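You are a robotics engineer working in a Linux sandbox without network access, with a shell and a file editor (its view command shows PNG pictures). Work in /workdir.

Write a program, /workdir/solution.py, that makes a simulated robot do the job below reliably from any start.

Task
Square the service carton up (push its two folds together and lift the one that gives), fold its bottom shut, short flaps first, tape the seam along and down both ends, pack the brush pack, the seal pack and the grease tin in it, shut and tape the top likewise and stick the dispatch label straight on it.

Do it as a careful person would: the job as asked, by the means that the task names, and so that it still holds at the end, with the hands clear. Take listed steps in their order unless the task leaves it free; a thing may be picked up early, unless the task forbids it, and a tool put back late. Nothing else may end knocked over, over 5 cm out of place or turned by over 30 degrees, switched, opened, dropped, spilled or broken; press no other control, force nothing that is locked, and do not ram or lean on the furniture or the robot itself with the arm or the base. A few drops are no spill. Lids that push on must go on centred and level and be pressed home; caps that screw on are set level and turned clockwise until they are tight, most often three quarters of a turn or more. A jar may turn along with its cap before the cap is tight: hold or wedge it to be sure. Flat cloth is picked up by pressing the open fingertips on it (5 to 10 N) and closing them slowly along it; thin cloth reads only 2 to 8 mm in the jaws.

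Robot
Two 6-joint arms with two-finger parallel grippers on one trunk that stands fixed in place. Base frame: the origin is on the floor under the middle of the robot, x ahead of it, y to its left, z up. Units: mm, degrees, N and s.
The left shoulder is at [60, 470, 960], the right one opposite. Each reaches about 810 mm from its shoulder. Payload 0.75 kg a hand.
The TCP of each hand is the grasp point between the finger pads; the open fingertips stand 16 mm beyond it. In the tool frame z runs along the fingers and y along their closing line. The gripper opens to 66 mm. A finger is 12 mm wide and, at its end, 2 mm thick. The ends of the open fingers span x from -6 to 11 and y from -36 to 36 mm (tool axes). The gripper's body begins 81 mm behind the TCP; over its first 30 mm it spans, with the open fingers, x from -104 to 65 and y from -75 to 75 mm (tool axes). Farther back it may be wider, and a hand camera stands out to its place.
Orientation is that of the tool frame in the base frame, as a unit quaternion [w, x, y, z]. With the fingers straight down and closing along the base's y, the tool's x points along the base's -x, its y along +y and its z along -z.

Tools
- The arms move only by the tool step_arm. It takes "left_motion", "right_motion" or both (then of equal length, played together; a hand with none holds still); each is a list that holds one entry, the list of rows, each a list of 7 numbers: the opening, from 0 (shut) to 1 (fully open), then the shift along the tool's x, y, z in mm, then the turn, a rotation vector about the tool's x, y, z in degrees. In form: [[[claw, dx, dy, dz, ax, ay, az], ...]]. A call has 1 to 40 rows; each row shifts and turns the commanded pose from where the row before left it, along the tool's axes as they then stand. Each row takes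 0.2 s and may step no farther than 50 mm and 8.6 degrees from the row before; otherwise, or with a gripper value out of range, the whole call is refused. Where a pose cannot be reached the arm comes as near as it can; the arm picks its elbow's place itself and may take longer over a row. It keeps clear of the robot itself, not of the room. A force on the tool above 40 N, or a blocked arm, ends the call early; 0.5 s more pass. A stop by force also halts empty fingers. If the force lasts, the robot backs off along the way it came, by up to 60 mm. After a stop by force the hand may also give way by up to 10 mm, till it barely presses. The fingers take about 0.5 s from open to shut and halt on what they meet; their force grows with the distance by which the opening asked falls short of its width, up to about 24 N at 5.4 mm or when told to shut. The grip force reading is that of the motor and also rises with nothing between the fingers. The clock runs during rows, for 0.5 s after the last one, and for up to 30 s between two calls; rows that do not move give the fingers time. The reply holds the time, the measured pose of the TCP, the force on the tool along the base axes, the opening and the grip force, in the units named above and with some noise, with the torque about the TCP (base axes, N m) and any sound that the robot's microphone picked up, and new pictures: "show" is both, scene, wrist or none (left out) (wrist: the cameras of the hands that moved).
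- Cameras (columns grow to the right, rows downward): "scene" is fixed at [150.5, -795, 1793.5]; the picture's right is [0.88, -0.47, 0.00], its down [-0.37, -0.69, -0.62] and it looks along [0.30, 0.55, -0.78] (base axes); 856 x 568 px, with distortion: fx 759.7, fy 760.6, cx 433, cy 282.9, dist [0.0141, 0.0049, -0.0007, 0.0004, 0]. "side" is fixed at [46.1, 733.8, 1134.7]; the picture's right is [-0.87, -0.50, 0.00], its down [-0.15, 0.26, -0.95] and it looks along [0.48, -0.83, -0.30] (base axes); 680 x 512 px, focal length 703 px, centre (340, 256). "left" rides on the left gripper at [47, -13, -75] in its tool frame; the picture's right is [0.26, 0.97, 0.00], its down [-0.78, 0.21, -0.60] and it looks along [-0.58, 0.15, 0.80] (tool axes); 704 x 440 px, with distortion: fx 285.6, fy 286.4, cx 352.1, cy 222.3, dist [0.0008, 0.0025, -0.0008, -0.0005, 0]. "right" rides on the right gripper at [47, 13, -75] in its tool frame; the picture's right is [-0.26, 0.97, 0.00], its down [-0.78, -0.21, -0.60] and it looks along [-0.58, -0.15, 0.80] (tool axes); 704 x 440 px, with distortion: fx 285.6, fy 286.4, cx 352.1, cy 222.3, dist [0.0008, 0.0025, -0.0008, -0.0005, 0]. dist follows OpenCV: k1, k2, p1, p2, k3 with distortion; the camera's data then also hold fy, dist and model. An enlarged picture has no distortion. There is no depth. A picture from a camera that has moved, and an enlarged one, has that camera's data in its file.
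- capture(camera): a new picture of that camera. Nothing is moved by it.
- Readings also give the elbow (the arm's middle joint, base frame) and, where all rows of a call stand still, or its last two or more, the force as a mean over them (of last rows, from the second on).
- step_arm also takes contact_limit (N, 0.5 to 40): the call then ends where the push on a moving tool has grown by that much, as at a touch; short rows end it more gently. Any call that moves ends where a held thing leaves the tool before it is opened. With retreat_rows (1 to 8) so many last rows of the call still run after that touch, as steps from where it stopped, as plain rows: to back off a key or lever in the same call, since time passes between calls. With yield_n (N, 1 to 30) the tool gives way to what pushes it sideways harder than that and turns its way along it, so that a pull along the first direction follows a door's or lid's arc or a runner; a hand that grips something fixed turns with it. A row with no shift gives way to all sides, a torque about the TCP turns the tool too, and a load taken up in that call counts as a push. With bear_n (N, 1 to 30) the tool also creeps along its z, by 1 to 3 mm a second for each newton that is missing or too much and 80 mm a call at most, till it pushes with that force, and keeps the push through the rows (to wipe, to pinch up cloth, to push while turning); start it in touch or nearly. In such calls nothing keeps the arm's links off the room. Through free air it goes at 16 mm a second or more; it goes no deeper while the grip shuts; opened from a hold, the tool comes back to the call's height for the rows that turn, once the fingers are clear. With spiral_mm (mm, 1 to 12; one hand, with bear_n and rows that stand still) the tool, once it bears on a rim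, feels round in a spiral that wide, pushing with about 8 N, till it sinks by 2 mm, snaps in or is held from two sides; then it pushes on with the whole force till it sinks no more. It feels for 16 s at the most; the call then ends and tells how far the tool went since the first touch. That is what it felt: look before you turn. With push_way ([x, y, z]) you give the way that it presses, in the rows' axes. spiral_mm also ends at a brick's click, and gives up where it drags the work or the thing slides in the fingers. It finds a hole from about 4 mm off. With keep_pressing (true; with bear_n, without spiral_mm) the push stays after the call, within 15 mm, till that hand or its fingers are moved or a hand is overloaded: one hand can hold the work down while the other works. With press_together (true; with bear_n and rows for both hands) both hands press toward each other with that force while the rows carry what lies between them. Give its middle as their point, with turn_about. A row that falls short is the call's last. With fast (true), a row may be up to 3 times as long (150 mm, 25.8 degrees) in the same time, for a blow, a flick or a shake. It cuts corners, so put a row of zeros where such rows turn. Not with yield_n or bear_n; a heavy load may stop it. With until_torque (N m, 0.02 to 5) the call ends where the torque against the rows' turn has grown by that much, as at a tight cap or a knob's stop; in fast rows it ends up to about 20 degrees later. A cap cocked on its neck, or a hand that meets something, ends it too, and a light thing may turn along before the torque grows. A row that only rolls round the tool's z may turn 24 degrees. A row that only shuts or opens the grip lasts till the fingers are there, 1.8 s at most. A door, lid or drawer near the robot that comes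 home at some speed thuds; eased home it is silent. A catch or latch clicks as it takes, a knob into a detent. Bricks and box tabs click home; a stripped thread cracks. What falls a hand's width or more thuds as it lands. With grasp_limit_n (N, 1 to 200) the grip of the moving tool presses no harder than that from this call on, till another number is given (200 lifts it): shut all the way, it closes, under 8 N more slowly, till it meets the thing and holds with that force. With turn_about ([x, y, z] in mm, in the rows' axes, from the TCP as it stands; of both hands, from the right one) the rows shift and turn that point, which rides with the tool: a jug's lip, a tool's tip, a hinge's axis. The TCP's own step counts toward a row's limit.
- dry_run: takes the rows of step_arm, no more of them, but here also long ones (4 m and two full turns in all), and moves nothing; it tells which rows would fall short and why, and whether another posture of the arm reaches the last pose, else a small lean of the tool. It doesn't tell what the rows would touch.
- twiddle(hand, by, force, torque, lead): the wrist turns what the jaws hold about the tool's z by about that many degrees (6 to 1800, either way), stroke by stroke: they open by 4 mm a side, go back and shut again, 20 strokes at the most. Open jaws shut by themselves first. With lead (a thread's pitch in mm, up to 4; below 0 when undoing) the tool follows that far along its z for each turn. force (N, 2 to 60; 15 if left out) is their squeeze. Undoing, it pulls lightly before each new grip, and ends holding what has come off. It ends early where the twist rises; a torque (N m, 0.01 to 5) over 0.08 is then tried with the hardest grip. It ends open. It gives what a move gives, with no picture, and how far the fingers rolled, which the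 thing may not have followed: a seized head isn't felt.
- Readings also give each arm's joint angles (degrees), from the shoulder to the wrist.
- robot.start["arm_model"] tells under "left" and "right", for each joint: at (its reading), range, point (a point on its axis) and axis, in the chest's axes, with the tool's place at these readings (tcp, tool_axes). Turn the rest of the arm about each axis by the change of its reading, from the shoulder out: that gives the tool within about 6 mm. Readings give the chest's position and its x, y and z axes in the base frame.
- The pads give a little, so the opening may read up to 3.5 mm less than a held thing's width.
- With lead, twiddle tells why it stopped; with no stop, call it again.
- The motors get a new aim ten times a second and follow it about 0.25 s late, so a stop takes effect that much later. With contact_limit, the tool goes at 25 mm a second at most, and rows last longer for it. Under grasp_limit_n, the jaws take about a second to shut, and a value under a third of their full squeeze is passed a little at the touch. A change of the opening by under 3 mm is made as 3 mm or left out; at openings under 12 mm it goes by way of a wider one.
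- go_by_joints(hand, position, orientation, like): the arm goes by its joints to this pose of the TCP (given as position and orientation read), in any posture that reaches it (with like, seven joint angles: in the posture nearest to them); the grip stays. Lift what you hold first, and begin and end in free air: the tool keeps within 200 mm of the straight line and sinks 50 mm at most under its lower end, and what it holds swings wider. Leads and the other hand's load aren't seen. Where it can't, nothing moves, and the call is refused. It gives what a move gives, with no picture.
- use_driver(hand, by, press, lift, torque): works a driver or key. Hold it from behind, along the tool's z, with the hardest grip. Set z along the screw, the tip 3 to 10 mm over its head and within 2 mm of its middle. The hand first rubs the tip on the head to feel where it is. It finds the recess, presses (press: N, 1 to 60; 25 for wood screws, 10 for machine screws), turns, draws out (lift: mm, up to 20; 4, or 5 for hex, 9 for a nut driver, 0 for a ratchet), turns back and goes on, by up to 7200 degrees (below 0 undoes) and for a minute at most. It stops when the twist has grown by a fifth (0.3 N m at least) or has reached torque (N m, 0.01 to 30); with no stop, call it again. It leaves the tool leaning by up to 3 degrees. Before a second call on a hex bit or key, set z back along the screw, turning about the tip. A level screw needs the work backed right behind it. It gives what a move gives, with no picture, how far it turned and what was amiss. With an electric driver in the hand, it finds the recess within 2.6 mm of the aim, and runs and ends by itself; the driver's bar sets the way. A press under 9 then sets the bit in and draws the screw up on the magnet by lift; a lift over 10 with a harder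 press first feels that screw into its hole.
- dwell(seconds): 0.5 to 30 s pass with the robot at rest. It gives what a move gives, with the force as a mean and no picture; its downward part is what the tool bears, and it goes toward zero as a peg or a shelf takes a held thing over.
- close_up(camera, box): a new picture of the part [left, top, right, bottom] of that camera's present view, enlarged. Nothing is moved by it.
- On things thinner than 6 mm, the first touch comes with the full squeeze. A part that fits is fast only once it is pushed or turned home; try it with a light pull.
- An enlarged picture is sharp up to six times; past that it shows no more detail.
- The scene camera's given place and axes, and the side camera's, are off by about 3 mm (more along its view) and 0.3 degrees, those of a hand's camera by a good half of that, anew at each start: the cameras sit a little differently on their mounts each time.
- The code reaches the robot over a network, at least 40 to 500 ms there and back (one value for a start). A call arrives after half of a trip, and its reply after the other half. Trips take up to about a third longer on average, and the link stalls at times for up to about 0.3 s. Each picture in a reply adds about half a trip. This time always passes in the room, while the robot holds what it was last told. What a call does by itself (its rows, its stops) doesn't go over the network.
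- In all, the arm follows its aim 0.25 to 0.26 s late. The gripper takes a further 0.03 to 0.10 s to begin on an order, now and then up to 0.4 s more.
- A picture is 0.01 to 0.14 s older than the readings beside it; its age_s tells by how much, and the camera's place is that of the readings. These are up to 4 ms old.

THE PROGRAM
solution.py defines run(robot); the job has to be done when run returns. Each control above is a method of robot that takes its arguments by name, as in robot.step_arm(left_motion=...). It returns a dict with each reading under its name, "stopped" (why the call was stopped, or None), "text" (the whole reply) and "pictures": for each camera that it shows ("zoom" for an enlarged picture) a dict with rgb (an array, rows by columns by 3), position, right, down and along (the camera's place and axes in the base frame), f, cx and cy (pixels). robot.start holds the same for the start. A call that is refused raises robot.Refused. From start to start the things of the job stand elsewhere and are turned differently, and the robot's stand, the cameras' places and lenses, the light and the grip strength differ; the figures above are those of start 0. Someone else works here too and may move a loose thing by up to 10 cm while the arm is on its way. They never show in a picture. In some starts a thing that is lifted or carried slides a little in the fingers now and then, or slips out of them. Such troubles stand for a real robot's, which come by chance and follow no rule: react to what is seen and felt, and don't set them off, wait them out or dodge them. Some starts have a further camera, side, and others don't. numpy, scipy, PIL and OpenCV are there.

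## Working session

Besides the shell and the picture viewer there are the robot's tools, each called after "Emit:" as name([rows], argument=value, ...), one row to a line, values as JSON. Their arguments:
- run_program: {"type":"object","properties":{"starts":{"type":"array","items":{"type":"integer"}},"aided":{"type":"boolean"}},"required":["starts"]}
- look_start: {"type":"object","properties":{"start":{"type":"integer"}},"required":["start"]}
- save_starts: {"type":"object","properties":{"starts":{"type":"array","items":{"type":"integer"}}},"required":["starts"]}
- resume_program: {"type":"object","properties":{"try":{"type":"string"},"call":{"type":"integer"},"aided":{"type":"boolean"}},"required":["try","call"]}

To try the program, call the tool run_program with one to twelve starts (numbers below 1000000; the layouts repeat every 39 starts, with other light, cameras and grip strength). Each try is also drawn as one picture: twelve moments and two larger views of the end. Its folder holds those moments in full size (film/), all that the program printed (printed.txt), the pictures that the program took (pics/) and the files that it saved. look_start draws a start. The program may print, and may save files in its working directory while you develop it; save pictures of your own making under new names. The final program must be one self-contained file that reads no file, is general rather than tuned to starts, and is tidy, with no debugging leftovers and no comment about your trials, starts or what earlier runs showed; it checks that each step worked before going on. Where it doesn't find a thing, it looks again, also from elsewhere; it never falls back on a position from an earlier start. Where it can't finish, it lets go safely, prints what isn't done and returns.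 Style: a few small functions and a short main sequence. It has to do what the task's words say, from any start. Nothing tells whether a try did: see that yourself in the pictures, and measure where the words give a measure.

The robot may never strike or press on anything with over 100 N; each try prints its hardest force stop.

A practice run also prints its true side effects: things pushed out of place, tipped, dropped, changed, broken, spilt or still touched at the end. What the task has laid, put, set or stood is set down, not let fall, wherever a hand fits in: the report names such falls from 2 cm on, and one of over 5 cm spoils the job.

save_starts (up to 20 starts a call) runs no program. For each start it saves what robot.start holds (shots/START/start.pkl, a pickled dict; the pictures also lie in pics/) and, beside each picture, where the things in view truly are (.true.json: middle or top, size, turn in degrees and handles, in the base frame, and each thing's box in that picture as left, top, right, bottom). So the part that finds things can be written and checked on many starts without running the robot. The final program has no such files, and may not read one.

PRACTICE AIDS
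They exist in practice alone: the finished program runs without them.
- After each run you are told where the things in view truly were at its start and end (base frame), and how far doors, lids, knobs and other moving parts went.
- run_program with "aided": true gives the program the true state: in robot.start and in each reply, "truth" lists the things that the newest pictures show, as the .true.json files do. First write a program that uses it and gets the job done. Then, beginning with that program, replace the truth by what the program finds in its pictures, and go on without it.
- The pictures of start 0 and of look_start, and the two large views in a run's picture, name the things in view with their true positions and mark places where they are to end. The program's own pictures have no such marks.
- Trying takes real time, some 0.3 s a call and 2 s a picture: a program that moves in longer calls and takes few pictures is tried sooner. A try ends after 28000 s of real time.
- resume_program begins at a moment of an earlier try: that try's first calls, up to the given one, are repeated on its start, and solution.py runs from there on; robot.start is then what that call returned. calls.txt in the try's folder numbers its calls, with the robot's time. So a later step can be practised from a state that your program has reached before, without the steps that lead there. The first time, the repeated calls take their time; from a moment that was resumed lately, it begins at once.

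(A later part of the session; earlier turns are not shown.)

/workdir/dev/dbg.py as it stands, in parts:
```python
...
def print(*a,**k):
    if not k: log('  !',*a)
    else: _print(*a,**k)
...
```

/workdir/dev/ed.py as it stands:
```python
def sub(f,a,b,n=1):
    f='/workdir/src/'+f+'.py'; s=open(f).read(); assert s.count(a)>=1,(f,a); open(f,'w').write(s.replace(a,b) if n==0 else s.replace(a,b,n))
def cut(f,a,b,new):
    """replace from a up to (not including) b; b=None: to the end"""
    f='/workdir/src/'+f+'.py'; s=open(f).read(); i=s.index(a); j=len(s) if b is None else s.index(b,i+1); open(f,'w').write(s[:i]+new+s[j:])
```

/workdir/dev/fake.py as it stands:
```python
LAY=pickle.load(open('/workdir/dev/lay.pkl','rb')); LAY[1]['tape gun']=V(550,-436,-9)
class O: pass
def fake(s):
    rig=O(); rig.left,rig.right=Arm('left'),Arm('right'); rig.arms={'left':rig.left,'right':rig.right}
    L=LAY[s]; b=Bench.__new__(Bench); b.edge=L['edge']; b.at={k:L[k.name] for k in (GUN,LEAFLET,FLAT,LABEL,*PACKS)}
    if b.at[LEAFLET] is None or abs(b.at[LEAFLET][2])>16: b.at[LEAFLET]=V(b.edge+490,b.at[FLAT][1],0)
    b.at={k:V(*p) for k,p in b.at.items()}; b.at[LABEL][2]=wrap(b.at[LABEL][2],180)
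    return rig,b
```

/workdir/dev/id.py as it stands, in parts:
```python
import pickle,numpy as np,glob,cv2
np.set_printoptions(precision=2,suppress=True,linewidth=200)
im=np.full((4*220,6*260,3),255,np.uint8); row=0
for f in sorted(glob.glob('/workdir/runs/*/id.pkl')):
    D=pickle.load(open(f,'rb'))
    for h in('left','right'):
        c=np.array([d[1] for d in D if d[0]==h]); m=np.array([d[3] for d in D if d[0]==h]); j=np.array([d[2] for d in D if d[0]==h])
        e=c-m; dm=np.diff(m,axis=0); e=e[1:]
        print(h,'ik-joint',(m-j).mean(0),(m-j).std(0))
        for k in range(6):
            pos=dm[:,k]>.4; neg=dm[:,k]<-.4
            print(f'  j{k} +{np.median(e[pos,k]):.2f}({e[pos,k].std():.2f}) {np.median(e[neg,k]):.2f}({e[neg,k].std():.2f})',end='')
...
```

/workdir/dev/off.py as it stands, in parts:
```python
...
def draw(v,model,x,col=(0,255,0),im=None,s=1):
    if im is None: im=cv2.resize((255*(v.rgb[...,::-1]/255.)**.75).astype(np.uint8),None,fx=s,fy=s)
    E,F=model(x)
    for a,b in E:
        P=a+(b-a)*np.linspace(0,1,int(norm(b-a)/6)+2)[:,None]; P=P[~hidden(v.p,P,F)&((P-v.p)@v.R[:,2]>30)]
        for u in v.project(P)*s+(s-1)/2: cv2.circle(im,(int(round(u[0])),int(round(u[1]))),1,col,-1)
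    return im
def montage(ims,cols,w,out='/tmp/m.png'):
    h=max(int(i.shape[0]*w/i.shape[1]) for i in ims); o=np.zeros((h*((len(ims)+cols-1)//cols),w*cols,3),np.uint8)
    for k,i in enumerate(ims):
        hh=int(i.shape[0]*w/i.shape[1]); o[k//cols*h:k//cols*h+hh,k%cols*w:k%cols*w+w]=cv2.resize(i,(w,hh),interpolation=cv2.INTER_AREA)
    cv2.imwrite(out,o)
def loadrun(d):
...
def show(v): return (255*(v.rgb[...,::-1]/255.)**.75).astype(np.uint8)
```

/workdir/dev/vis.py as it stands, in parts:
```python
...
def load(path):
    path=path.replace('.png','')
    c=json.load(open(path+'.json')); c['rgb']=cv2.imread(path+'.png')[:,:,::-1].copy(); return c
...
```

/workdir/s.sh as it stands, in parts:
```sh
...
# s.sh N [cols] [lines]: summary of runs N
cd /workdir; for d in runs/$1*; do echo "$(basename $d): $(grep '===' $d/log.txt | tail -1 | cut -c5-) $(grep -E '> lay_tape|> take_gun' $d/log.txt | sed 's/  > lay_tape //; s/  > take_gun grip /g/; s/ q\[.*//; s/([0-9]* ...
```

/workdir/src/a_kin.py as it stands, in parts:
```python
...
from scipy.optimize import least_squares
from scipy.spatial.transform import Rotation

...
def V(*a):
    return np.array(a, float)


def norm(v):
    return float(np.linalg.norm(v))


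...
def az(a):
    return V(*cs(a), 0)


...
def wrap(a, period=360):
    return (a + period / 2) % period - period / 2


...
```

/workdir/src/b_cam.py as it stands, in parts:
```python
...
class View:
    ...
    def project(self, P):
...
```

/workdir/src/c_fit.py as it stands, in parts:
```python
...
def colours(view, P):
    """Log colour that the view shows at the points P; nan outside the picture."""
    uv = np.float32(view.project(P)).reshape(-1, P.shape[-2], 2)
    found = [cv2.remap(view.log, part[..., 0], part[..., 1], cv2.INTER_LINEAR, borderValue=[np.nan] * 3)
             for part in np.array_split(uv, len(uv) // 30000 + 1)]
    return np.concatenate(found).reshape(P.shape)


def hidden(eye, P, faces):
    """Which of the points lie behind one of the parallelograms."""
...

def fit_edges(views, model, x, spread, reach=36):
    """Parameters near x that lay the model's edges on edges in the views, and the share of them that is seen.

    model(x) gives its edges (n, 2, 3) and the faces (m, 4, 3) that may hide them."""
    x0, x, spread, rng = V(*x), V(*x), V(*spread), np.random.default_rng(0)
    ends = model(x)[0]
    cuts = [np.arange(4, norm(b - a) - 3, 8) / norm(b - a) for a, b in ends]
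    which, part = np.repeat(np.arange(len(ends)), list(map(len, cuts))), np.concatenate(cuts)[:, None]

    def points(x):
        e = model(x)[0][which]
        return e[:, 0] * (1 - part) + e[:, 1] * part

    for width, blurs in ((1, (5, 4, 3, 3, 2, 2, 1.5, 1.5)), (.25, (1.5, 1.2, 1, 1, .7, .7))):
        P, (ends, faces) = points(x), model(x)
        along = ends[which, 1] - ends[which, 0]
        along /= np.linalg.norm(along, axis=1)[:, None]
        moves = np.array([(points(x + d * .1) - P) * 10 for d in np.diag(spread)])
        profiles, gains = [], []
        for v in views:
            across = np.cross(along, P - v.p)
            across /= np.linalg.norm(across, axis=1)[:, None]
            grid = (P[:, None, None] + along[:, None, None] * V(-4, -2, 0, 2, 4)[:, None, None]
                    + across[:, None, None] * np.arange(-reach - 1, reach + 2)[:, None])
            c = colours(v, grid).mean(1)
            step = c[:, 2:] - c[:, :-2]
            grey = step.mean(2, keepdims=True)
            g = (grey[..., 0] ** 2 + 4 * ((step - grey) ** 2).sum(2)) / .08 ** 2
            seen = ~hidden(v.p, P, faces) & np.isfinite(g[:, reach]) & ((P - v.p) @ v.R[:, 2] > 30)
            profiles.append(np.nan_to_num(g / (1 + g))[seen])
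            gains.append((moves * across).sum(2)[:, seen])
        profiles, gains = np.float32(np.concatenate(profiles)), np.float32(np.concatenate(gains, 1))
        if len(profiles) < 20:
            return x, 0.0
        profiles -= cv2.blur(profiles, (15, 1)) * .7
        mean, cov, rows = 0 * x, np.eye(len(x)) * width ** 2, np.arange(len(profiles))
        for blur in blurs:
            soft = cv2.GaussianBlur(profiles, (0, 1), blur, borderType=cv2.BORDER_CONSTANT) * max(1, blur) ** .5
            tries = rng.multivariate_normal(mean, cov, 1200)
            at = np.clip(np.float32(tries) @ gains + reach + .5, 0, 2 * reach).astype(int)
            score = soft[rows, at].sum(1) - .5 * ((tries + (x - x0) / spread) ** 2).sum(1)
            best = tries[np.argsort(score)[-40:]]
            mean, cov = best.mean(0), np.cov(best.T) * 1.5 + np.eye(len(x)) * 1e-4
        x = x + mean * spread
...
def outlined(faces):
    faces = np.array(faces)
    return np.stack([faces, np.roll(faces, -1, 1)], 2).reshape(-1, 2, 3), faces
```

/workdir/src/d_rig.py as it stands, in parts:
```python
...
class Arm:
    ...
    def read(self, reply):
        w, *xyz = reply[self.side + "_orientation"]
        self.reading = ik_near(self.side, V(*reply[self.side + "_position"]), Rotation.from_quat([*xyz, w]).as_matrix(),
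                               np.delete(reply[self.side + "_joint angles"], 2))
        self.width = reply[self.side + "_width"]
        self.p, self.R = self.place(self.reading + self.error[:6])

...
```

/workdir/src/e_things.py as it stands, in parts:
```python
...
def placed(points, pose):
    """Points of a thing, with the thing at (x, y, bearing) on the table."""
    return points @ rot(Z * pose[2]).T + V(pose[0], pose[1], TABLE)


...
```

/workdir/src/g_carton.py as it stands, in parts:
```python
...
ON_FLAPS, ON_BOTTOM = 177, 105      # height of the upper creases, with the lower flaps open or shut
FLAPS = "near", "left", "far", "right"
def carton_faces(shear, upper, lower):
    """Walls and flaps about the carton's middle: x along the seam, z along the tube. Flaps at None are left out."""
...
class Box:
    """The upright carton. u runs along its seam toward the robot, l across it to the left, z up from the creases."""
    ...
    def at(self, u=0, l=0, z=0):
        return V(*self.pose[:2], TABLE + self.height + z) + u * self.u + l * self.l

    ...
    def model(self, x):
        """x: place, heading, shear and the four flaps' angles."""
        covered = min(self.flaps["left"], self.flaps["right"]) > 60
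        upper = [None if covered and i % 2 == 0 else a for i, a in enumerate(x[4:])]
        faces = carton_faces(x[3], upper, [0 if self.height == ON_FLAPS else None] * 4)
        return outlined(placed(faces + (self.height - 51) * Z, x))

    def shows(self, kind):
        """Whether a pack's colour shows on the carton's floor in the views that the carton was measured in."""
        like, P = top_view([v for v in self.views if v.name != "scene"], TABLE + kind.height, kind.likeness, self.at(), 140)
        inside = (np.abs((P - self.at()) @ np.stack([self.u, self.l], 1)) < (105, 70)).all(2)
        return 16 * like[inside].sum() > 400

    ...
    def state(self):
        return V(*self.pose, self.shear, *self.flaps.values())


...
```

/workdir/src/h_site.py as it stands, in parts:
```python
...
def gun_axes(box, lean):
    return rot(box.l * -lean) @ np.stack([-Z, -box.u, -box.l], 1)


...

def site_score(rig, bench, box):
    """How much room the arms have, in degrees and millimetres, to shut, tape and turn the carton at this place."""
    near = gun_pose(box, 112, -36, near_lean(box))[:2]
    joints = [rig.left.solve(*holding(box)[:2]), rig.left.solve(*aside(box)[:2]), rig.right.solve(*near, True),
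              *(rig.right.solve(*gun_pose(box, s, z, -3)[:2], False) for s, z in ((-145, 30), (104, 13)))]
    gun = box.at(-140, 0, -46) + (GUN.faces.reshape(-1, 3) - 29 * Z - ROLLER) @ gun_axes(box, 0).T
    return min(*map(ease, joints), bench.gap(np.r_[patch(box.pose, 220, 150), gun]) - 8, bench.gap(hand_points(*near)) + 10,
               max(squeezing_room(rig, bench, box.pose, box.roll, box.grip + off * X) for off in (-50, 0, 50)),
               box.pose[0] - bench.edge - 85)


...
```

View /tmp/m.png

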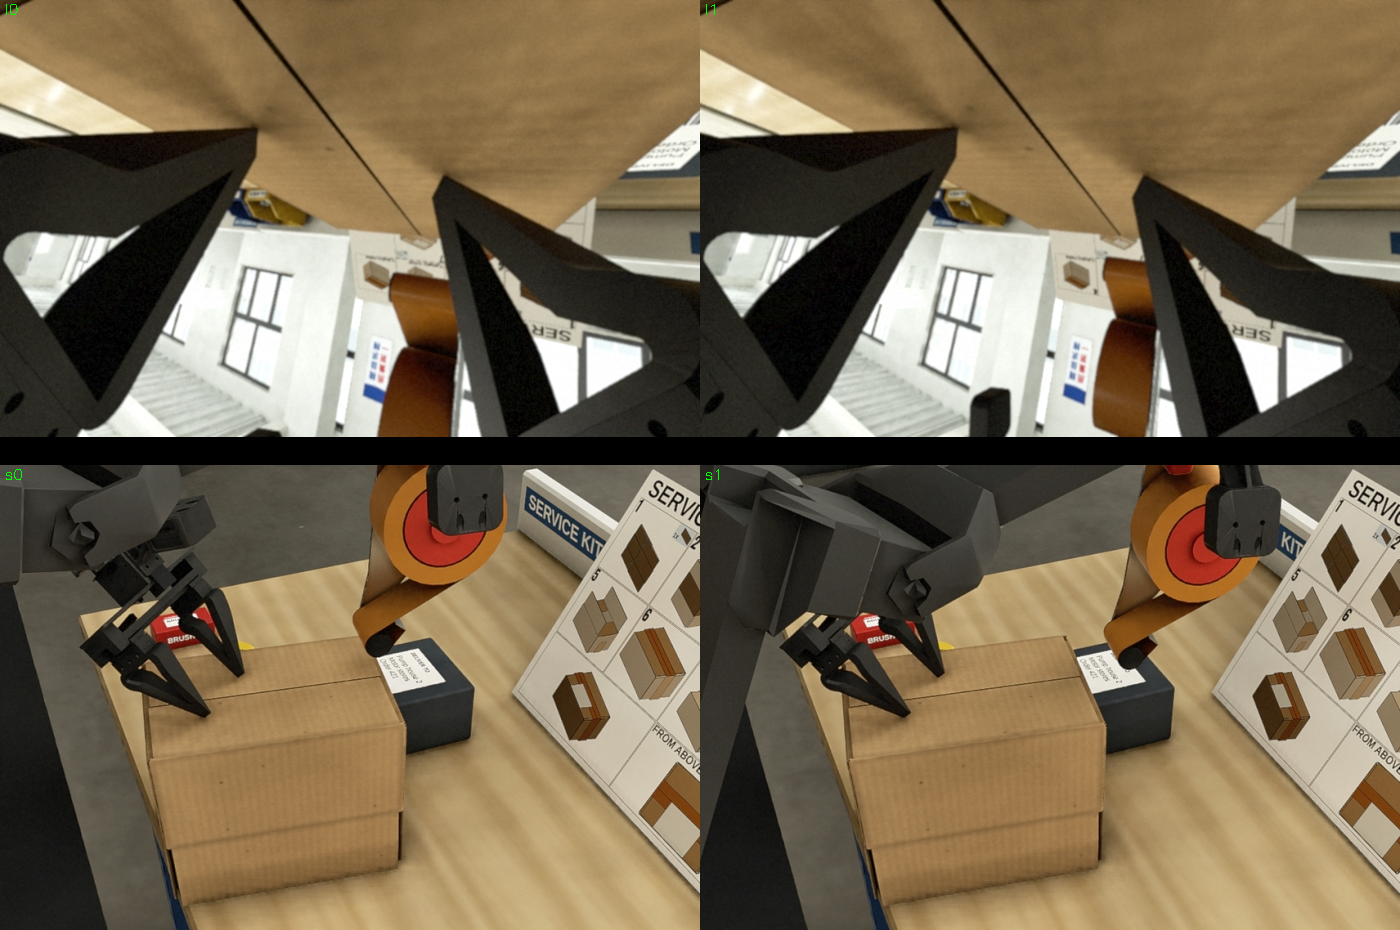

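```bash
cd /workdir && cat dev/off.py && cat dev/ed.py && cat m.sh
```

```text
import pickle,sys,time,glob
for f in sorted(glob.glob('/workdir/src/[a-z]_*.py')): exec(open(f).read())
np.set_printoptions(precision=1,suppress=True,linewidth=200)
def draw(v,model,x,col=(0,255,0),im=None,s=1):
    if im is None: im=cv2.resize((255*(v.rgb[...,::-1]/255.)**.75).astype(np.uint8),None,fx=s,fy=s)
    E,F=model(x)
    for a,b in E:
        P=a+(b-a)*np.linspace(0,1,int(norm(b-a)/6)+2)[:,None]; P=P[~hidden(v.p,P,F)&((P-v.p)@v.R[:,2]>30)]
        for u in v.project(P)*s+(s-1)/2: cv2.circle(im,(int(round(u[0])),int(round(u[1]))),1,col,-1)
    return im
def montage(ims,cols,w,out='/tmp/m.png'):
    h=max(int(i.shape[0]*w/i.shape[1]) for i in ims); o=np.zeros((h*((len(ims)+cols-1)//cols),w*cols,3),np.uint8)
    for k,i in enumerate(ims):
        hh=int(i.shape[0]*w/i.shape[1]); o[k//cols*h:k//cols*h+hh,k%cols*w:k%cols*w+w]=cv2.resize(i,(w,hh),interpolation=cv2.INTER_AREA)
    cv2.imwrite(out,o)
def loadrun(d):
    L,seen,err=pickle.load(open(d+'/views.pkl','rb')); out=[]
    for k in L:
        p,R=k['given']; K=k['K']
        v=View(k['name'],dict(rgb=cv2.imdecode(k['jpg'],1)[...,::-1],f=K[0,0],fy=K[1,1],cx=K[0,2],cy=K[1,2],dist=k['dist'],position=p,right=R[:,0],down=R[:,1],along=R[:,2]),k['q']).correct(err)
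        v.tag,v.n,v.truth,v.seen=k['tag'],k['n'],k['truth'],k['seen']; out.append(v)
    if 'left wood' not in err:
        for n in list(err): err[n+' wood']=wood_tone([v for v in out if v.name==n])
        [v.correct(err) for v in out]
    return out,seen,err
def show(v): return (255*(v.rgb[...,::-1]/255.)**.75).astype(np.uint8)
def sub(f,a,b,n=1):
    f='/workdir/src/'+f+'.py'; s=open(f).read(); assert s.count(a)>=1,(f,a); open(f,'w').write(s.replace(a,b) if n==0 else s.replace(a,b,n))
def cut(f,a,b,new):
    """replace from a up to (not including) b; b=None: to the end"""
    f='/workdir/src/'+f+'.py'; s=open(f).read(); i=s.index(a); j=len(s) if b is None else s.index(b,i+1); open(f,'w').write(s[:i]+new+s[j:])
#!/bin/bash
# m.sh cols width names...  (montage from last run)
cd /workdir; d=${RUN:-$(ls -d runs/* | tail -1)}; c=$1; w=$2; shift 2; cd $d
python3 -c "
import sys; sys.path.insert(0,'/workdir/dev')
from vis import *
fs=[f for a in sys.argv[1:] for f in sorted(glob.glob(a+'.png'))]
ims=[]
for f in fs:
    i=cv2.imread(f); i=cv2.resize(i,($w,int(i.shape[0]*$w/i.shape[1])),interpolation=cv2.INTER_AREA); i=(255*(i/255.)**.75).astype(np.uint8); cv2.putText(i,f[:-4],(4,14),0,.5,(0,255,0)); ims.append(i)
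montage(ims,$c,$w)" "$@"
```

```bash
cd /workdir && cat > dev/t_gun.py <<'E'
exec(open('/workdir/dev/off.py').read())
def truebox(T):
    c=(V(*T['carton']['centre'])+T['back wall']['centre'])/2
    return V(c[0],c[1],wrap(T['carton']['yaw']-165,180)+165)
vs,seen,err=loadrun(glob.glob('runs/093*')[0])
print([(v.name,v.n) for v in vs])
B=Box(truebox(vs[-1].seen),ON_FLAPS,90,(90,90,90,90))
def arc(r,x,y,a0,a1,z):
    P=V(x,y,z)+r*np.array([az(a) for a in np.linspace(a0,a1,int(r*np.radians(a1-a0)/10)+2)]); return np.stack([P[:-1],P[1:]],1)
E=np.concatenate([arc(55,35.5,7.5,0,360,24),arc(38,35.5,7.5,0,360,24),arc(55,35.5,7.5,0,360,-24),arc(12,141.5,-50.5,0,360,25),
  [[V(85.3,30.7,z),V(130.6,-55.6,z)] for z in(24,-24)],[[V(153.5,-50.5,-24),V(153.5,-50.5,24)]]])
ims=[]
for v in vs[-5:-1]:
    t=v.truth['red tape gun']; c=V(*t['centre']); h=V(*t['handles'][0]); print(t)
    g=np.degrees(np.arctan2((h-c)@B.u,(h-c)[2]))-11.2
    G=gun_axes(B,g)
    im=draw(v,lambda x:(E@G.T+c,np.zeros((0,4,3))),0,s=2 if v.name=='left' else 1)
    im=draw(v,B.model,B.state(),(255,0,255),im,s=2 if v.name=='left' else 1)
    ims.append(im[200:,500:1200] if v.name=='left' else im)
montage([ims[0],ims[2],ims[1]],3,600)
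E
python3 dev/t_gun.py | cut -c1-300
```

```text
[('scene', 317), ('right', 320), ('right', 325), ('scene', 326), ('scene', 327), ('right', 331), ('left', 343), ('scene', 344), ('left', 347), ('scene', 348), ('right', 350)]
{'name': 'red tape gun', 'centre': [517.0, -166.0, 1104.0], 'size': [307.0, 125.0, 58.0], 'yaw': -15.0, 'tilt': 90, 'foot_top_z': [949.0, 1258.0], 'handles': [[498.0, -163.0, 1197.0]]}
{'name': 'red tape gun', 'centre': [517.0, -165.0, 1104.0], 'size': [307.0, 125.0, 58.0], 'yaw': -14.0, 'tilt': 90, 'foot_top_z': [949.0, 1259.0], 'handles': [[498.0, -162.0, 1197.0]]}
{'name': 'red tape gun', 'centre': [572.0, -179.0, 1083.0], 'size': [307.0, 125.0, 58.0], 'yaw': 156.0, 'tilt': 90, 'foot_top_z': [927.0, 1238.0], 'handles': [[557.0, -178.0, 1177.0]]}
{'name': 'red tape gun', 'centre': [572.0, -179.0, 1083.0], 'size': [307.0, 125.0, 58.0], 'yaw': 156.0, 'tilt': 90, 'foot_top_z': [927.0, 1238.0], 'handles': [[558.0, -178.0, 1177.0]]}
```

View /tmp/m.png

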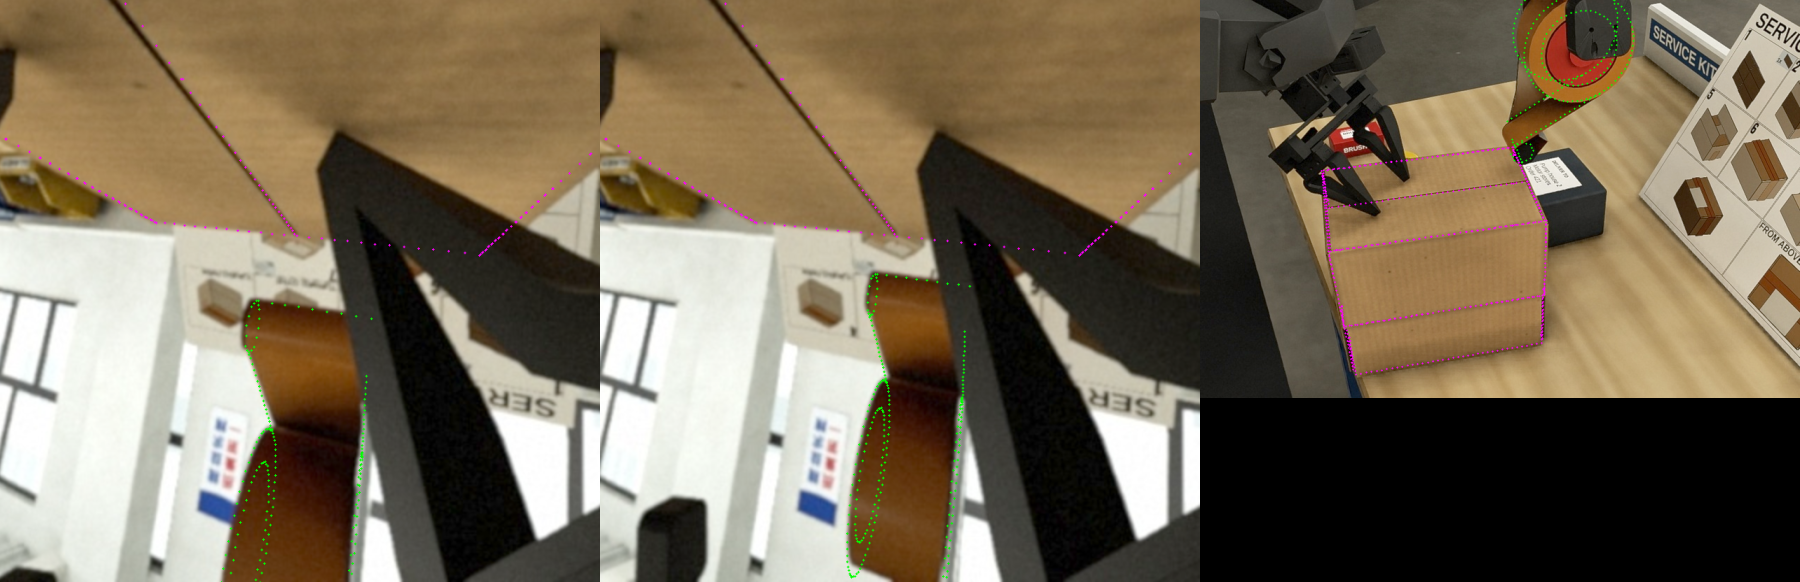

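```bash
cd /workdir && for s in 0 5 7 11 13 3; do echo "-- $s $(grep -m1 -E '^[0-9]+\.' runs/092_start$s/log.txt | cut -c1-12)"; grep -E "choose_site|site_score|cannot reach|> search" runs/092_start$s/log.txt | sed 's/  */ /g; s/ share.*true/ T/; s/ c\[.*//; s/; trying again//; s/> //; s/site_score/sc/; s/search//' | uniq | tail -n +3| head -13 | cut -c1-60 | awk '{if($0~/T \[/){split($0,a,"T "); printf "%s",a[2]} else printf "%s",$0}'; echo; done
```

```text
-- 0 304.0 516.0 
 choose_site [ 420. -160. 162.] score 18 [ 410. -157. 161.[ 434. -164. 161.][ 413. -152. 162.[ 414. -147.5 162[ 412. -148.5 162 sc 17 [ 413. -147.5 162 sc 17 [ 421. -112.5 167 sc -11  choose_site [ 390. -130. 155.] score -11  sc -11 
-- 5 300.0 496.0 
 choose_site [ 420. -145. 162.] score 20 [ 424.5 -142. 162[ 454.5 -154. 165[ 441. -147.5 165[ 440.5 -145.5 16[ 435. -151. 165. sc -2  sc 20  choose_site [ 420. -145. 162.] score 20  sc 20 [ 424. -144. 162. ! the right arm cannot reach [ 615. -189. 1128.][ 416. -129. 162.
-- 7 300.0 448.0 
 choose_site [ 420. -130. 162.] score 21 [ 432. -124.5 162[ 454.5 -117.5 15[ 442.5 -107. 152[ 443.5 -105.5 15[ 441.5 -105. 152 sc 13  ! the right arm cannot reach [ 507. -138. 1015.][434.5 -92.5 151. ] sc 4  ! the right arm cannot reach [ 499. -130. 1015.][425.5 -80.5 150. ] sc -2 
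-- 11 304.0 496.0 
 choose_site [ 420. -160. 162.] score 18 [ 427.5 -151. 162.[ 451.5 -160.5 16[ 440.5 -153.5 16[ 441.5 -149.5 16[ 438. -151. 161. sc 6  ! the right arm cannot reach [ 508. -174. 1046.][ 431. -142. 159. sc 16  ! the right arm cannot reach [ 503. -170. 1046.][ 423. -129. 159. sc 18 
-- 13 296.0 396.0 
 choose_site [ 420. -145. 162.] score 19 [ 425. -144. 162.][ 439.5 -148.5 162[ 428.5 -142. 162[ 429. -140.5 163[ 427. -143. 163. sc 13  ! the right arm cannot reach [ 614. -187. 1128.][ 417.5 -134.5 16 sc 20 [ 419.5 -135.5 1 choose_site [ 405. -160. 169.] score 15 [ 406. -158.5 169. 
-- 3 304.0 496.0 
 choose_site [ 420. -145. 162.] score 20 [ 418.5 -144.5 16[ 448. -156.5 160[ 437. -151.5 161[ 437.5 -146. 161[ 436.5 -147. 160 sc 10  ! the right arm cannot reach [ 510. -172. 1046.][ 428. -139.5 159 sc 16  ! the right arm cannot reach [ 500. -167. 1046.][ 418.5 -130.5 15 sc 17 
```

```bash
cd /workdir && cat dev/dry.py
```

```text
# offline ideal pipeline: python3 dev/dry.py 0 1 2 ...
import sys
exec(open('/workdir/dev/off.py').read()); exec(open('/workdir/dev/fake.py').read())
class Dry(Rig):
    def __init__(s):
        s.heard=''; s.arms={k:Arm(k) for k in SHOULDER}; s.left,s.right=s.arms['left'],s.arms['right']; s.reply={'text':''}; s.rec=[]; s.want=0
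        for a in s.arms.values():
            a.reading=PARK.copy(); a.p,a.R=a.place(PARK); a.anchor(); a.width=66
            def row(p,R,push,a=a,f=a.row):
                q0=a.q; r=f(p,R,push); fr=[x for x in traceback.extract_stack() if x.name not in SKIP][-1]
                s.rec.append((a.side,a.q.copy(),a.opening,np.abs(a.q-q0).max(),fr.name,s.arms[OTHER[a.side]].q.copy())); return r
            a.row=row
    def call(s,name,**k):
        if name=='go_by_joints': s.arms[k['hand']].q=np.delete(k['like'],2)
        for a in s.arms.values(): a.reading=a.q.copy(); a.p,a.R=a.place(a.q)
        s.heard+='rip'
        return None
    def move(s,*a,**k):
        if 'contact_limit' in k:
            for h in SHOULDER:
                if h in k: A=s.arms[h]; k[h]=(A.p+unit(k[h][0]-A.p)*(14 if k['contact_limit']==10 else 10),k[h][1])
            Rig.move(s,*a,**k); return 'touch'
        return Rig.move(s,*a,**k)
    def grip(s,arm,width,force=200): arm.opening=width; arm.width=width or s.want
    def view(s,arm): return None
    def overview(s,*a): return None
import traceback
SKIP={'row','move','go','trace','follow','swing','rise','hover','park','roll','touch','<listcomp>','both','arc'}
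def locate(b,rig,k,*arms):
    for a in arms: view_from_above(rig,a,V(*b.at[k][:2],TABLE+k.height))
    rig.want=22 if k is GUN else k.blocks[0][1]; return b.at[k]
Bench.locate=locate; Bench.confirm=lambda *a:None
def look_at_box(rig,b,*arms):
    for a in arms: rig.rise(a)
    for a in arms:
        for side in ((0,) if len(arms)>1 else (-75,0)): view_from_above(rig,a,b.box.at(0,0,-20),side)
    b.box.shear=90; return b.box
def look_at_tube(rig,b):
    for a in rig.arms.values(): rig.rise(a)
    for a in rig.arms.values(): view_from_above(rig,a,V(*b.tube[:2],TABLE+100))
    rig.want=4; return True
_pi=put_in; IN=set()
def put_in(rig,b,k): _pi(rig,b,k); IN.add(k)
Box.shows=lambda s,k:k in IN
STUCK.find=lambda *a:V(0,0,B.box.heading)
def attempt(rig,b,step,*a): return step(rig,b,*a)
NAMES='square stand shorts longs tape flip spread brush seal tin shorts2 longs2 tape2 label'.split()
def dry(s,only=None):
    global B
    _,b=fake(s); b.end=LAY[s].get('end',440); b.tube=b.box=None; B=b; rig=Dry(); IN.clear(); o=f'{s}:'; t=time.time()
    for n,j in zip(NAMES,JOB):
        try: attempt(rig,b,*j[1:])
        except Failed as e: o+=f' {n} FAIL {e} {[f.name for f in traceback.extract_tb(e.__traceback__) if f.name not in SKIP][2:]}'; break
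        R,rig.rec=rig.rec,[]; w=[]
        if R:
            sl=min(R,key=lambda r:slack(r[1])); st=max(R,key=lambda r:r[3]); j5=min(R,key=lambda r:abs(r[1][4]))
            G=[(b.gap(hand_points(*fk(r[0],r[1]),r[2]),[k for k in(GUN,LEAFLET,LABEL) if not(k is GUN and r[4] in('take_gun','set_down')) and not(k is LABEL and r[4]=='take_label')]),r) for r in R[::2]]; g=min(G,key=lambda x:x[0])
            if slack(sl[1])<1: w.append(f'slack{slack(sl[1]):.0f}{sl[0][0]}{sl[4]}J{np.argmin(np.minimum(sl[1]-LOW-V(0,0,20,0,0,0),HIGH-sl[1]))+1}')
            if st[3]>22: w.append(f'step{st[3]:.0f}{st[0][0]}{st[4]}')
            if abs(j5[1][4])<4: w.append(f'j5={j5[1][4]:.0f}{j5[0][0]}{j5[4]}')
            if g[0]<2: w.append(f'gap{g[0]:.0f}{g[1][0][0]}{g[1][4]}')
        if n in('stand','flip'): w.append(f'{site_score(rig,b,b.box):.0f}')
        if w: o+=f' {n}('+' '.join(w)+')'
        if n==only: break
    return o+f' {time.time()-t:.0f}s'
if __name__=='__main__':
    for s in sys.argv[1:]: print(dry(int(s)),flush=True)
```

```bash
cd /workdir && cat > /tmp/e.py <<'E'
exec(open('/workdir/dev/ed.py').read())
cut('c_fit','def fit_edges','    for width, blurs','''def contrast(view, P, along, faces, reach):
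    """How sharp an edge the view shows at each mm across lines through P; the way across; which points show at all."""
    along = along / np.linalg.norm(along, axis=1)[:, None]
    across = np.cross(along, P - view.p)
    across /= np.linalg.norm(across, axis=1)[:, None]
    grid = (P[:, None, None] + along[:, None, None] * V(-4, -2, 0, 2, 4)[:, None, None]
            + across[:, None, None] * np.arange(-reach - 1, reach + 2)[:, None])
    c = colours(view, grid).mean(1)
    step = c[:, 2:] - c[:, :-2]
    grey = step.mean(2, keepdims=True)
    g = (grey[..., 0] ** 2 + 4 * ((step - grey) ** 2).sum(2)) / .08 ** 2
    seen = ~hidden(view.p, P, faces) & np.isfinite(g[:, reach]) & ((P - view.p) @ view.R[:, 2] > 30)
    profiles = np.float32(np.nan_to_num(g / (1 + g)))
    return profiles - cv2.blur(profiles, (15, 1)) * .7, across, seen


def fit_edges(views, model, x, spread, reach=36):
    """Parameters near x that lay the model's edges on edges in the views, and the share of them that is seen.

    model(x) gives its edges (n, 2, 3) and the faces (m, 4, 3) that may hide them."""
    x0, x, spread, rng = V(*x), V(*x), V(*spread), np.random.default_rng(0)
    ends = model(x)[0]
    cuts = [np.arange(4, norm(b - a) - 3, 8) / norm(b - a) for a, b in ends]
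    which, part = np.repeat(np.arange(len(ends)), list(map(len, cuts))), np.concatenate(cuts)[:, None]

    def points(x):
        e = model(x)[0][which]
        return e[:, 0] * (1 - part) + e[:, 1] * part

''')
cut('c_fit','        along = ends[which, 1]','        mean, cov, rows','''        moves = np.array([(points(x + d * .1) - P) * 10 for d in np.diag(spread)])
        found = [contrast(v, P, ends[which, 1] - ends[which, 0], faces, reach) for v in views]
        profiles = np.concatenate([profiles[seen] for profiles, _, seen in found])
        gains = np.float32(np.concatenate([(moves * across).sum(2)[:, seen] for _, across, seen in found], 1))
        if len(profiles) < 20:
            return x, 0.0
''')
sub('g_carton','''    def shows(self, kind):''','''    def flap_angle(self, views, x, i):
        """The angle, out of all, at which the views best show the free edges of flap i."""
        def faces(angles):
            return placed(carton_faces(x[3], angles, [None] * 4) + (self.height - 51) * Z, x)

        angles, others = np.arange(-75, 135 if i % 2 == 0 else 96, 2), [None if k == i else a for k, a in enumerate(x[4:])]
        a, b, c, d = np.array([faces([angle if k == i else None for k in range(4)])[i + 1] for angle in angles]).swapaxes(0, 1)
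        lines = [(p, q, k) for p, q, n, first in ((d, c, 18, .05), (a, d, 7, .3), (b, c, 7, .3)) for k in np.linspace(first, .95, n)]
        P, along = np.concatenate([p + k * (q - p) for p, q, k in lines]), np.concatenate([q - p for p, q, _ in lines])
        score = 0
        for view in views:
            profiles, _, seen = contrast(view, P, along, faces(others), 8)
            score += ((np.minimum(profiles[:, 6:11].max(1), .4) - BASE) * seen).reshape(len(lines), -1).sum(0)
        return angles[np.argmax(score)], angles, score

    def shows(self, kind):''')
E
python3 /tmp/e.py
cat > dev/t_flap.py <<'E'
exec(open('/workdir/dev/off.py').read())
def truebox(T):
    c=(V(*T['carton']['centre'])+T['back wall']['centre'])/2
    return V(c[0],c[1],wrap(T['carton']['yaw']-165,180)+165)
def groups(run):
    vs,seen,err=loadrun(run); G=[]
    for i,v in enumerate(vs):
        if v.name=='scene' and v.tag.startswith('look_at_box'):
            g=[v]; j=i-1
            while vs[j].name!='scene': g.append(vs[j]); j-=1
            T=v.seen
            if 'back wall' not in T: continue
            up='bottom' if T['carton']['centre'][2]>830 else 'top'
            if abs(T['carton']['tilt']-90)>8: continue
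            P=truebox(T); B=Box(P,ON_FLAPS if up=='bottom' else ON_BOTTOM); f={}
            for w in('left','right','front','back'):
                t=T[f'{w} {up} flap']; d=V(*t['centre'])-B.at()
                f[('near' if d@B.u>0 else 'far') if w in('left','right') else ('left' if d@B.l>0 else 'right')]=t['now']
            if len(f)==4: G.append((g,B,V(*[f[k] for k in FLAPS]),v.n))
    return G
if __name__=='__main__':
    import pickle
    out=[]
    for run in sys.argv[1:]:
        for g,B,f,n in groups(run):
            x,share=fit_edges(g,Box(B.pose,B.height,90,f).model,[*B.pose,88,*f],(6,6,2,4 if B.height==ON_FLAPS else .3,3,3,3,3))
            out.append((run[-2:],n,g,B.height,f,x,share))
    pickle.dump([(r,n,[dict(vars(v)) for v in g],h,f,x,s) for r,n,g,h,f,x,s in out],open('/tmp/groups.pkl','wb')); print(len(out))
E
time python3 dev/t_flap.py runs/092_start{0,3,5,9,13,17,19,21}; ls -la /tmp/groups.pkl; free -g | head -2
```

```text
108
-rw-r--r-- 1 agent agent 1831323118 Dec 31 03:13 /tmp/groups.pkl
               total        used        free      shared  buff/cache   available
Mem:               3           0           3           0           0           3
real	0m28.913s
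user	0m48.503s
sys	0m2.732s
```

```bash
cd /workdir && rm /tmp/groups.pkl && python3 - <<'E'
s=open('dev/t_flap.py').read(); s=s[:s.index("if __name__")]+'''if __name__=='__main__':
    from collections import Counter
    bad={}; N=0
    for run in sys.argv[1:]:
        for g,B,f,n in groups(run):
            x,share=fit_edges(g,Box(B.pose,B.height,90,f).model,[*B.pose,88,*f],(6,6,2,4 if B.height==ON_FLAPS else .3,3,3,3,3)); x[4:]=f; N+=1
            for BASE in(.08,.14,.2):
                for i in range(4):
                    if i%2==0 and min(f[1],f[3])>30: continue
                    a,A,S=B.flap_angle(g,x,i); k=np.abs(A-f[i])<7
                    if abs(a-f[i])>9: bad.setdefault(BASE,[]).append(f"{run[-2:]}/{n}{FLAPS[i][0]}:{f[i]:.0f}>{a}({S.max():.0f}v{S[k].max():.0f})")
    print(N)
    for b in bad: print(b,len(bad[b]),' '.join(bad[b][:40]))
'''
open('dev/t_flap.py','w').write(s)
E
time python3 dev/t_flap.py runs/092_start{0,3,5,9,13,17,19,21}
```

```text
Traceback (most recent call last):
  File "/workdir/dev/t_flap.py", line 31, in <module>
    if abs(a-f[i])>9: bad.setdefault(BASE,[]).append(f"{run[-2:]}/{n}{FLAPS[i][0]}:{f[i]:.0f}>{a}({S.max():.0f}v{S[k].max():.0f})")
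                                                                                                                 ~~~~~~~~^^
ValueError: zero-size array to reduction operation maximum which has no identity

real	1m2.016s
user	1m23.305s
sys	0m1.115s
```

```bash
cd /workdir && sed -i 's/k=np.abs(A-f\[i\])<7/k=np.abs(A-max(f[i],-75))<7/' dev/t_flap.py && time python3 dev/t_flap.py runs/092_start{0,3,5,9,13,17,19,21}
```

```text
108
0.08 93 t0/201l:1>89(26v23) t0/201r:-2>83(24v22) t0/230f:80>45(20v18) t0/251n:86>7(18v16) t0/251f:88>33(17v16) t0/333l:90>71(20v17) t0/333r:90>59(23v17) t0/369l:90>35(19v14) t0/369r:90>57(21v15) t3/166l:0>77(24v22) t3/166r:-2>83(25v23) t3/182f:79>1(20v15) t3/196f:78>3(20v18) t3/218n:85>5(23v17) t3/218f:89>15(18v17) t3/346l:90>33(23v13) t3/346r:90>67(21v13) t3/414l:90>33(24v13) t3/414r:90>67(21v13) t3/481l:90>33(22v13) t3/481r:90>67(20v14) t5/163l:1>89(24v21) t5/163r:-4>87(25v24) t5/213n:85>7(20v19) t5/388l:90>73(22v14) t5/388r:90>61(22v14) t5/456l:90>31(20v11) t5/456r:90>59(19v12) t9/255f:79>7(17v16) t9/269n:81>69(23v22) t9/290n:85>9(22v16) t9/290f:89>33(18v17) t9/385l:90>75(21v14) t9/385r:90>69(24v16) t9/463l:90>77(22v15) t9/463r:90>69(25v18) t9/533l:90>75(23v15) t9/533r:90>69(24v16) t9/544l:90>59(22v15) t9/544r:90>69(24v16)
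0.14 83 t0/201l:1>89(20v18) t0/201r:-2>83(19v18) t0/230f:80>45(15v14) t0/251f:88>79(13v12) t0/333l:90>71(14v12) t0/333r:90>59(18v11) t0/369l:90>35(13v8) t0/369r:90>57(15v9) t3/166l:0>77(18v17) t3/182f:79>1(14v11) t3/218n:85>5(18v14) t3/346l:90>33(17v7) t3/346r:90>67(15v7) t3/414l:90>33(18v8) t3/414r:90>67(15v7) t3/481l:90>33(16v7) t3/481r:90>67(14v8) t5/163l:1>89(18v16) t5/163r:-4>87(19v19) t5/388l:90>73(16v8) t5/388r:90>61(16v8) t5/456l:90>31(14v6) t5/456r:90>59(14v7) t9/255f:79>7(12v11) t9/269n:81>69(18v18) t9/290n:85>9(17v13) t9/385l:90>75(16v9) t9/385r:90>69(18v11) t9/463l:90>77(16v9) t9/463r:90>69(19v13) t9/533l:90>75(17v9) t9/533r:90>69(18v10) t9/544l:90>59(16v10) t9/544r:90>69(18v11) t9/621l:90>77(16v10) t9/621r:90>69(19v12) t9/692l:90>35(13v6) t9/692r:90>77(13v9) t9/718l:90>79(19v10) t9/718r:90>73(17v9)
0.2 72 t0/201l:1>89(14v12) t0/230f:80>45(10v9) t0/251f:88>79(9v8) t0/333l:90>71(9v6) t0/333r:90>59(12v5) t0/369l:90>35(8v3) t0/369r:90>57(10v4) t3/166l:0>77(13v11) t3/182f:79>1(9v6) t3/218n:85>5(12v10) t3/346l:90>33(11v2) t3/346r:90>-21(10v1) t3/414l:90>33(12v3) t3/414r:90>67(9v2) t3/481l:90>33(10v3) t3/481r:90>-21(9v3) t5/163l:1>89(13v10) t5/388l:90>73(10v3) t5/388r:90>61(10v2) t5/456l:90>31(9v2) t5/456r:90>59(8v2) t9/290n:85>9(13v9) t9/385l:90>75(10v3) t9/385r:90>69(12v6) t9/463l:90>77(10v3) t9/463r:90>69(13v8) t9/533l:90>75(12v3) t9/533r:90>69(12v5) t9/544l:90>59(10v4) t9/544r:90>69(12v6) t9/621l:90>77(11v4) t9/621r:90>69(13v7) t9/692l:90>35(8v1) t9/692r:90>77(8v5) t9/718l:90>79(13v4) t9/718r:90>73(11v3) t9/785l:90>59(11v3) t9/785r:90>69(11v4) t9/852l:90>73(12v3) t9/852r:90>69(12v6)
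real	1m25.372s
user	1m54.412s
sys	0m1.209s
```

```bash
cd /workdir && cat > /tmp/e.py <<'E'
exec(open('/workdir/dev/ed.py').read())
sub('a_kin','from scipy.spatial.transform','from scipy.spatial import KDTree\nfrom scipy.spatial.transform')
cut('g_carton','    def flap_angle','    def shows','''    def flap_angle(self, views, x, i):
        """The angle at which the views best show free edges of flap i that the rest of the carton does not account for."""
        def faces(upper, lower=None):
            return placed(carton_faces(x[3], upper, [lower] * 4) + (self.height - 51) * Z, x)

        angles = np.arange(-75, 135 if i % 2 == 0 else 96, 2)
        ends, rest = outlined(faces([None if k == i else a for k, a in enumerate(x[4:])], 0 if self.height == ON_FLAPS else None))
        known = np.linspace(ends[:, 0], ends[:, 1], 80).reshape(-1, 3)
        a, b, c, d = np.array([faces([angle if k == i else None for k in range(4)])[i + 1] for angle in angles]).swapaxes(0, 1)
        lines = [(p, q, k) for p, q, n, first in ((d, c, 18, .05), (a, d, 7, .3), (b, c, 7, .3)) for k in np.linspace(first, .95, n)]
        P, along = np.concatenate([p + k * (q - p) for p, q, k in lines]), np.concatenate([q - p for p, q, _ in lines])
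        score = 0
        for view in views:
            profiles, _, seen = contrast(view, P, along, rest, 8)
            apart = KDTree(view.project(known[~hidden(view.p, known, rest)])).query(view.project(P))[0]
            seen &= apart > APART * view.K[0, 0] / np.linalg.norm(P - view.p, axis=1)
            score += ((np.minimum(profiles[:, 6:11].max(1), .4) - BASE) * seen).reshape(len(lines), -1).sum(0)
        return angles[np.argmax(score)], angles, score

''')
E
python3 /tmp/e.py; python3 - <<'E'
s=open('/workdir/dev/t_flap.py').read(); s=s[:s.index("if __name__")]+'''if __name__=='__main__':
    R=[]
    for run in sys.argv[2:]:
        for g,B,f,n in groups(run):
            x,share=fit_edges(g,Box(B.pose,B.height,90,f).model,[*B.pose,88,*f],(6,6,2,4 if B.height==ON_FLAPS else .3,3,3,3,3)); x[4:]=f
            for i in range(4):
                if i%2==0 and min(f[1],f[3])>30: continue
                for APART,BASE in((4,.14),(6,.14),(6,.2)):
                    R.append((APART,BASE,run[-2:],n,i,f,len(g),*B.flap_angle(g,x,i)))
    pickle.dump(R,open(sys.argv[1],'wb'))
'''
open('/workdir/dev/t_flap.py','w').write(s)
open('/workdir/dev/t_flap2.py','w').write('''import pickle,numpy as np
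R=pickle.load(open('/tmp/a.pkl','rb'))+pickle.load(open('/tmp/b.pkl','rb'))
for key in sorted({r[:2] for r in R}):
    bad=[];good=[];taped=[]
    for _,_,run,n,i,f,nv,a,A,S in (r for r in R if r[:2]==key):
        k=np.abs(A-max(f[i],-75))<7; t=S[k].max()
        if i%2 and f[i]>85: taped.append(round(S.max()-t))
        elif abs(a-f[i])>9: bad.append(f"{run}/{n}{'nlfr'[i]}:{f[i]:.0f}>{a}({S.max():.0f}v{t:.0f})")
        else: good.append(t-S[np.abs(A-f[i])>20].max())
    print(key,len(good),'margin pct',np.percentile(good,[2,5,10,25,50]).round(1),'taped',sorted(taped)[-8:],len(bad),' '.join(bad[:25]))
''')
E
export OMP_NUM_THREADS=1 OPENBLAS_NUM_THREADS=1; time (python3 dev/t_flap.py /tmp/a.pkl runs/092_start{0,3,5,9,13} & python3 dev/t_flap.py /tmp/b.pkl runs/092_start{17,19,21}; wait); python3 dev/t_flap2.py
```

```text
(4, 0.14) 238 margin pct [-0.3  0.5  1.2  3.6  5.9] taped [11, 11, 11, 11, 11, 12, 12, 14] 60 t0/201l:1>-9(14v13) t0/230n:82>97(12v11) t0/230f:80>45(11v7) t0/251f:88>5(9v5) t3/182l:0>-59(15v13) t3/182f:79>-75(8v7) t3/182r:-3>-25(11v8) t3/218n:85>7(12v8) t3/218f:89>13(10v9) t5/163l:1>-13(13v11) t5/179f:86>67(9v9) t5/179r:-4>-45(10v9) t5/192n:82>93(13v12) t5/192f:78>61(9v7) t5/213f:89>7(11v7) t9/240l:0>-19(16v14) t9/255f:79>-45(9v8) t9/269n:81>93(12v11) t9/269f:79>-11(10v8) t9/290f:89>15(9v7) 13/154r:0>37(13v12) 13/170f:79>-73(7v6) 13/183n:80>91(11v11) 13/183f:79>95(7v5) 13/204f:89>1(10v7)
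(6, 0.14) 221 margin pct [0.2 1.1 1.7 3.3 5.5] taped [11, 12, 12, 12, 12, 12, 14, 14] 77 t0/201l:1>-9(13v12) t0/201r:-2>41(8v8) t0/217n:0>93(9v9) t0/230n:82>95(11v9) t0/230f:80>45(9v5) t0/251f:88>3(8v3) t3/182l:0>-59(15v12) t3/182f:79>-75(8v6) t3/182r:-3>-25(10v8) t3/196f:78>67(7v5) t3/218n:85>5(8v7) t3/218l:53>25(12v11) t3/218f:89>13(10v5) t5/163l:1>-13(13v9) t5/163r:-4>31(9v9) t5/179f:86>99(7v7) t5/192n:82>95(12v11) t5/192f:78>61(7v5) t5/213l:53>-21(12v9) t5/213f:89>7(9v5) t5/230l:52>-13(12v10) t5/320l:53>-65(12v11) t9/240l:0>-19(15v11) t9/240r:-2>61(10v9) t9/255f:79>-45(9v7)
(6, 0.2) 244 margin pct [0.4 0.7 1.3 3.  5.3] taped [7, 8, 8, 8, 8, 9, 9, 9] 54 t0/201l:1>-9(9v8) t0/230n:82>95(8v7) t0/230f:80>45(6v3) t0/251f:88>129(4v2) t3/182l:0>-59(9v8) t3/182r:-3>-25(6v5) t3/196f:78>67(5v4) t3/218n:85>5(5v5) t3/218f:89>13(6v4) t5/163l:1>-13(8v6) t5/192n:82>95(8v8) t5/192f:78>61(4v3) t5/213l:53>-21(7v6) t5/213f:89>7(5v4) t5/230l:52>-13(7v7) t9/240l:0>-19(9v7) t9/269n:81>91(7v6) t9/269f:79>53(4v4) t9/290n:85>95(5v5) t9/290f:89>15(4v3) 13/183f:79>95(4v3) 13/204f:89>99(4v4) 13/599n:0>127(8v7) 17/166n:-0>89(6v2) 17/166l:1>-73(6v5)
real	1m4.806s
user	1m57.613s
sys	0m1.845s
```

```bash
cd /workdir && cat > dev/t_flap3.py <<'E'
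src=open('/workdir/dev/t_flap.py').read(); exec(src[:src.index("if __name__")])
ims=[]
for run,ns in (('runs/092_start0',(230,251)),('runs/092_start17',(615,))):
    for g,B,f,n in groups(run):
        if min(abs(n-k) for k in ns)<3:
            print(n,f)
            for v in g:
                im=show(v); uv=v.project(B.at(0,0,10)); r=int(165*v.K[0,0]/norm(B.at()-v.p))
                ims.append(cv2.resize(cv2.getRectSubPix(im,(2*r,int(1.5*r)),tuple(map(float,uv))),(480,360),interpolation=cv2.INTER_CUBIC))
montage(ims,3,480)
E
python3 dev/t_flap3.py
```

```text
230 [81.8  1.  80.  -2.3]
251 [86.  52.9 88.4 -4. ]
614 [  4.9 -23.5  40.7 -30.1]
```

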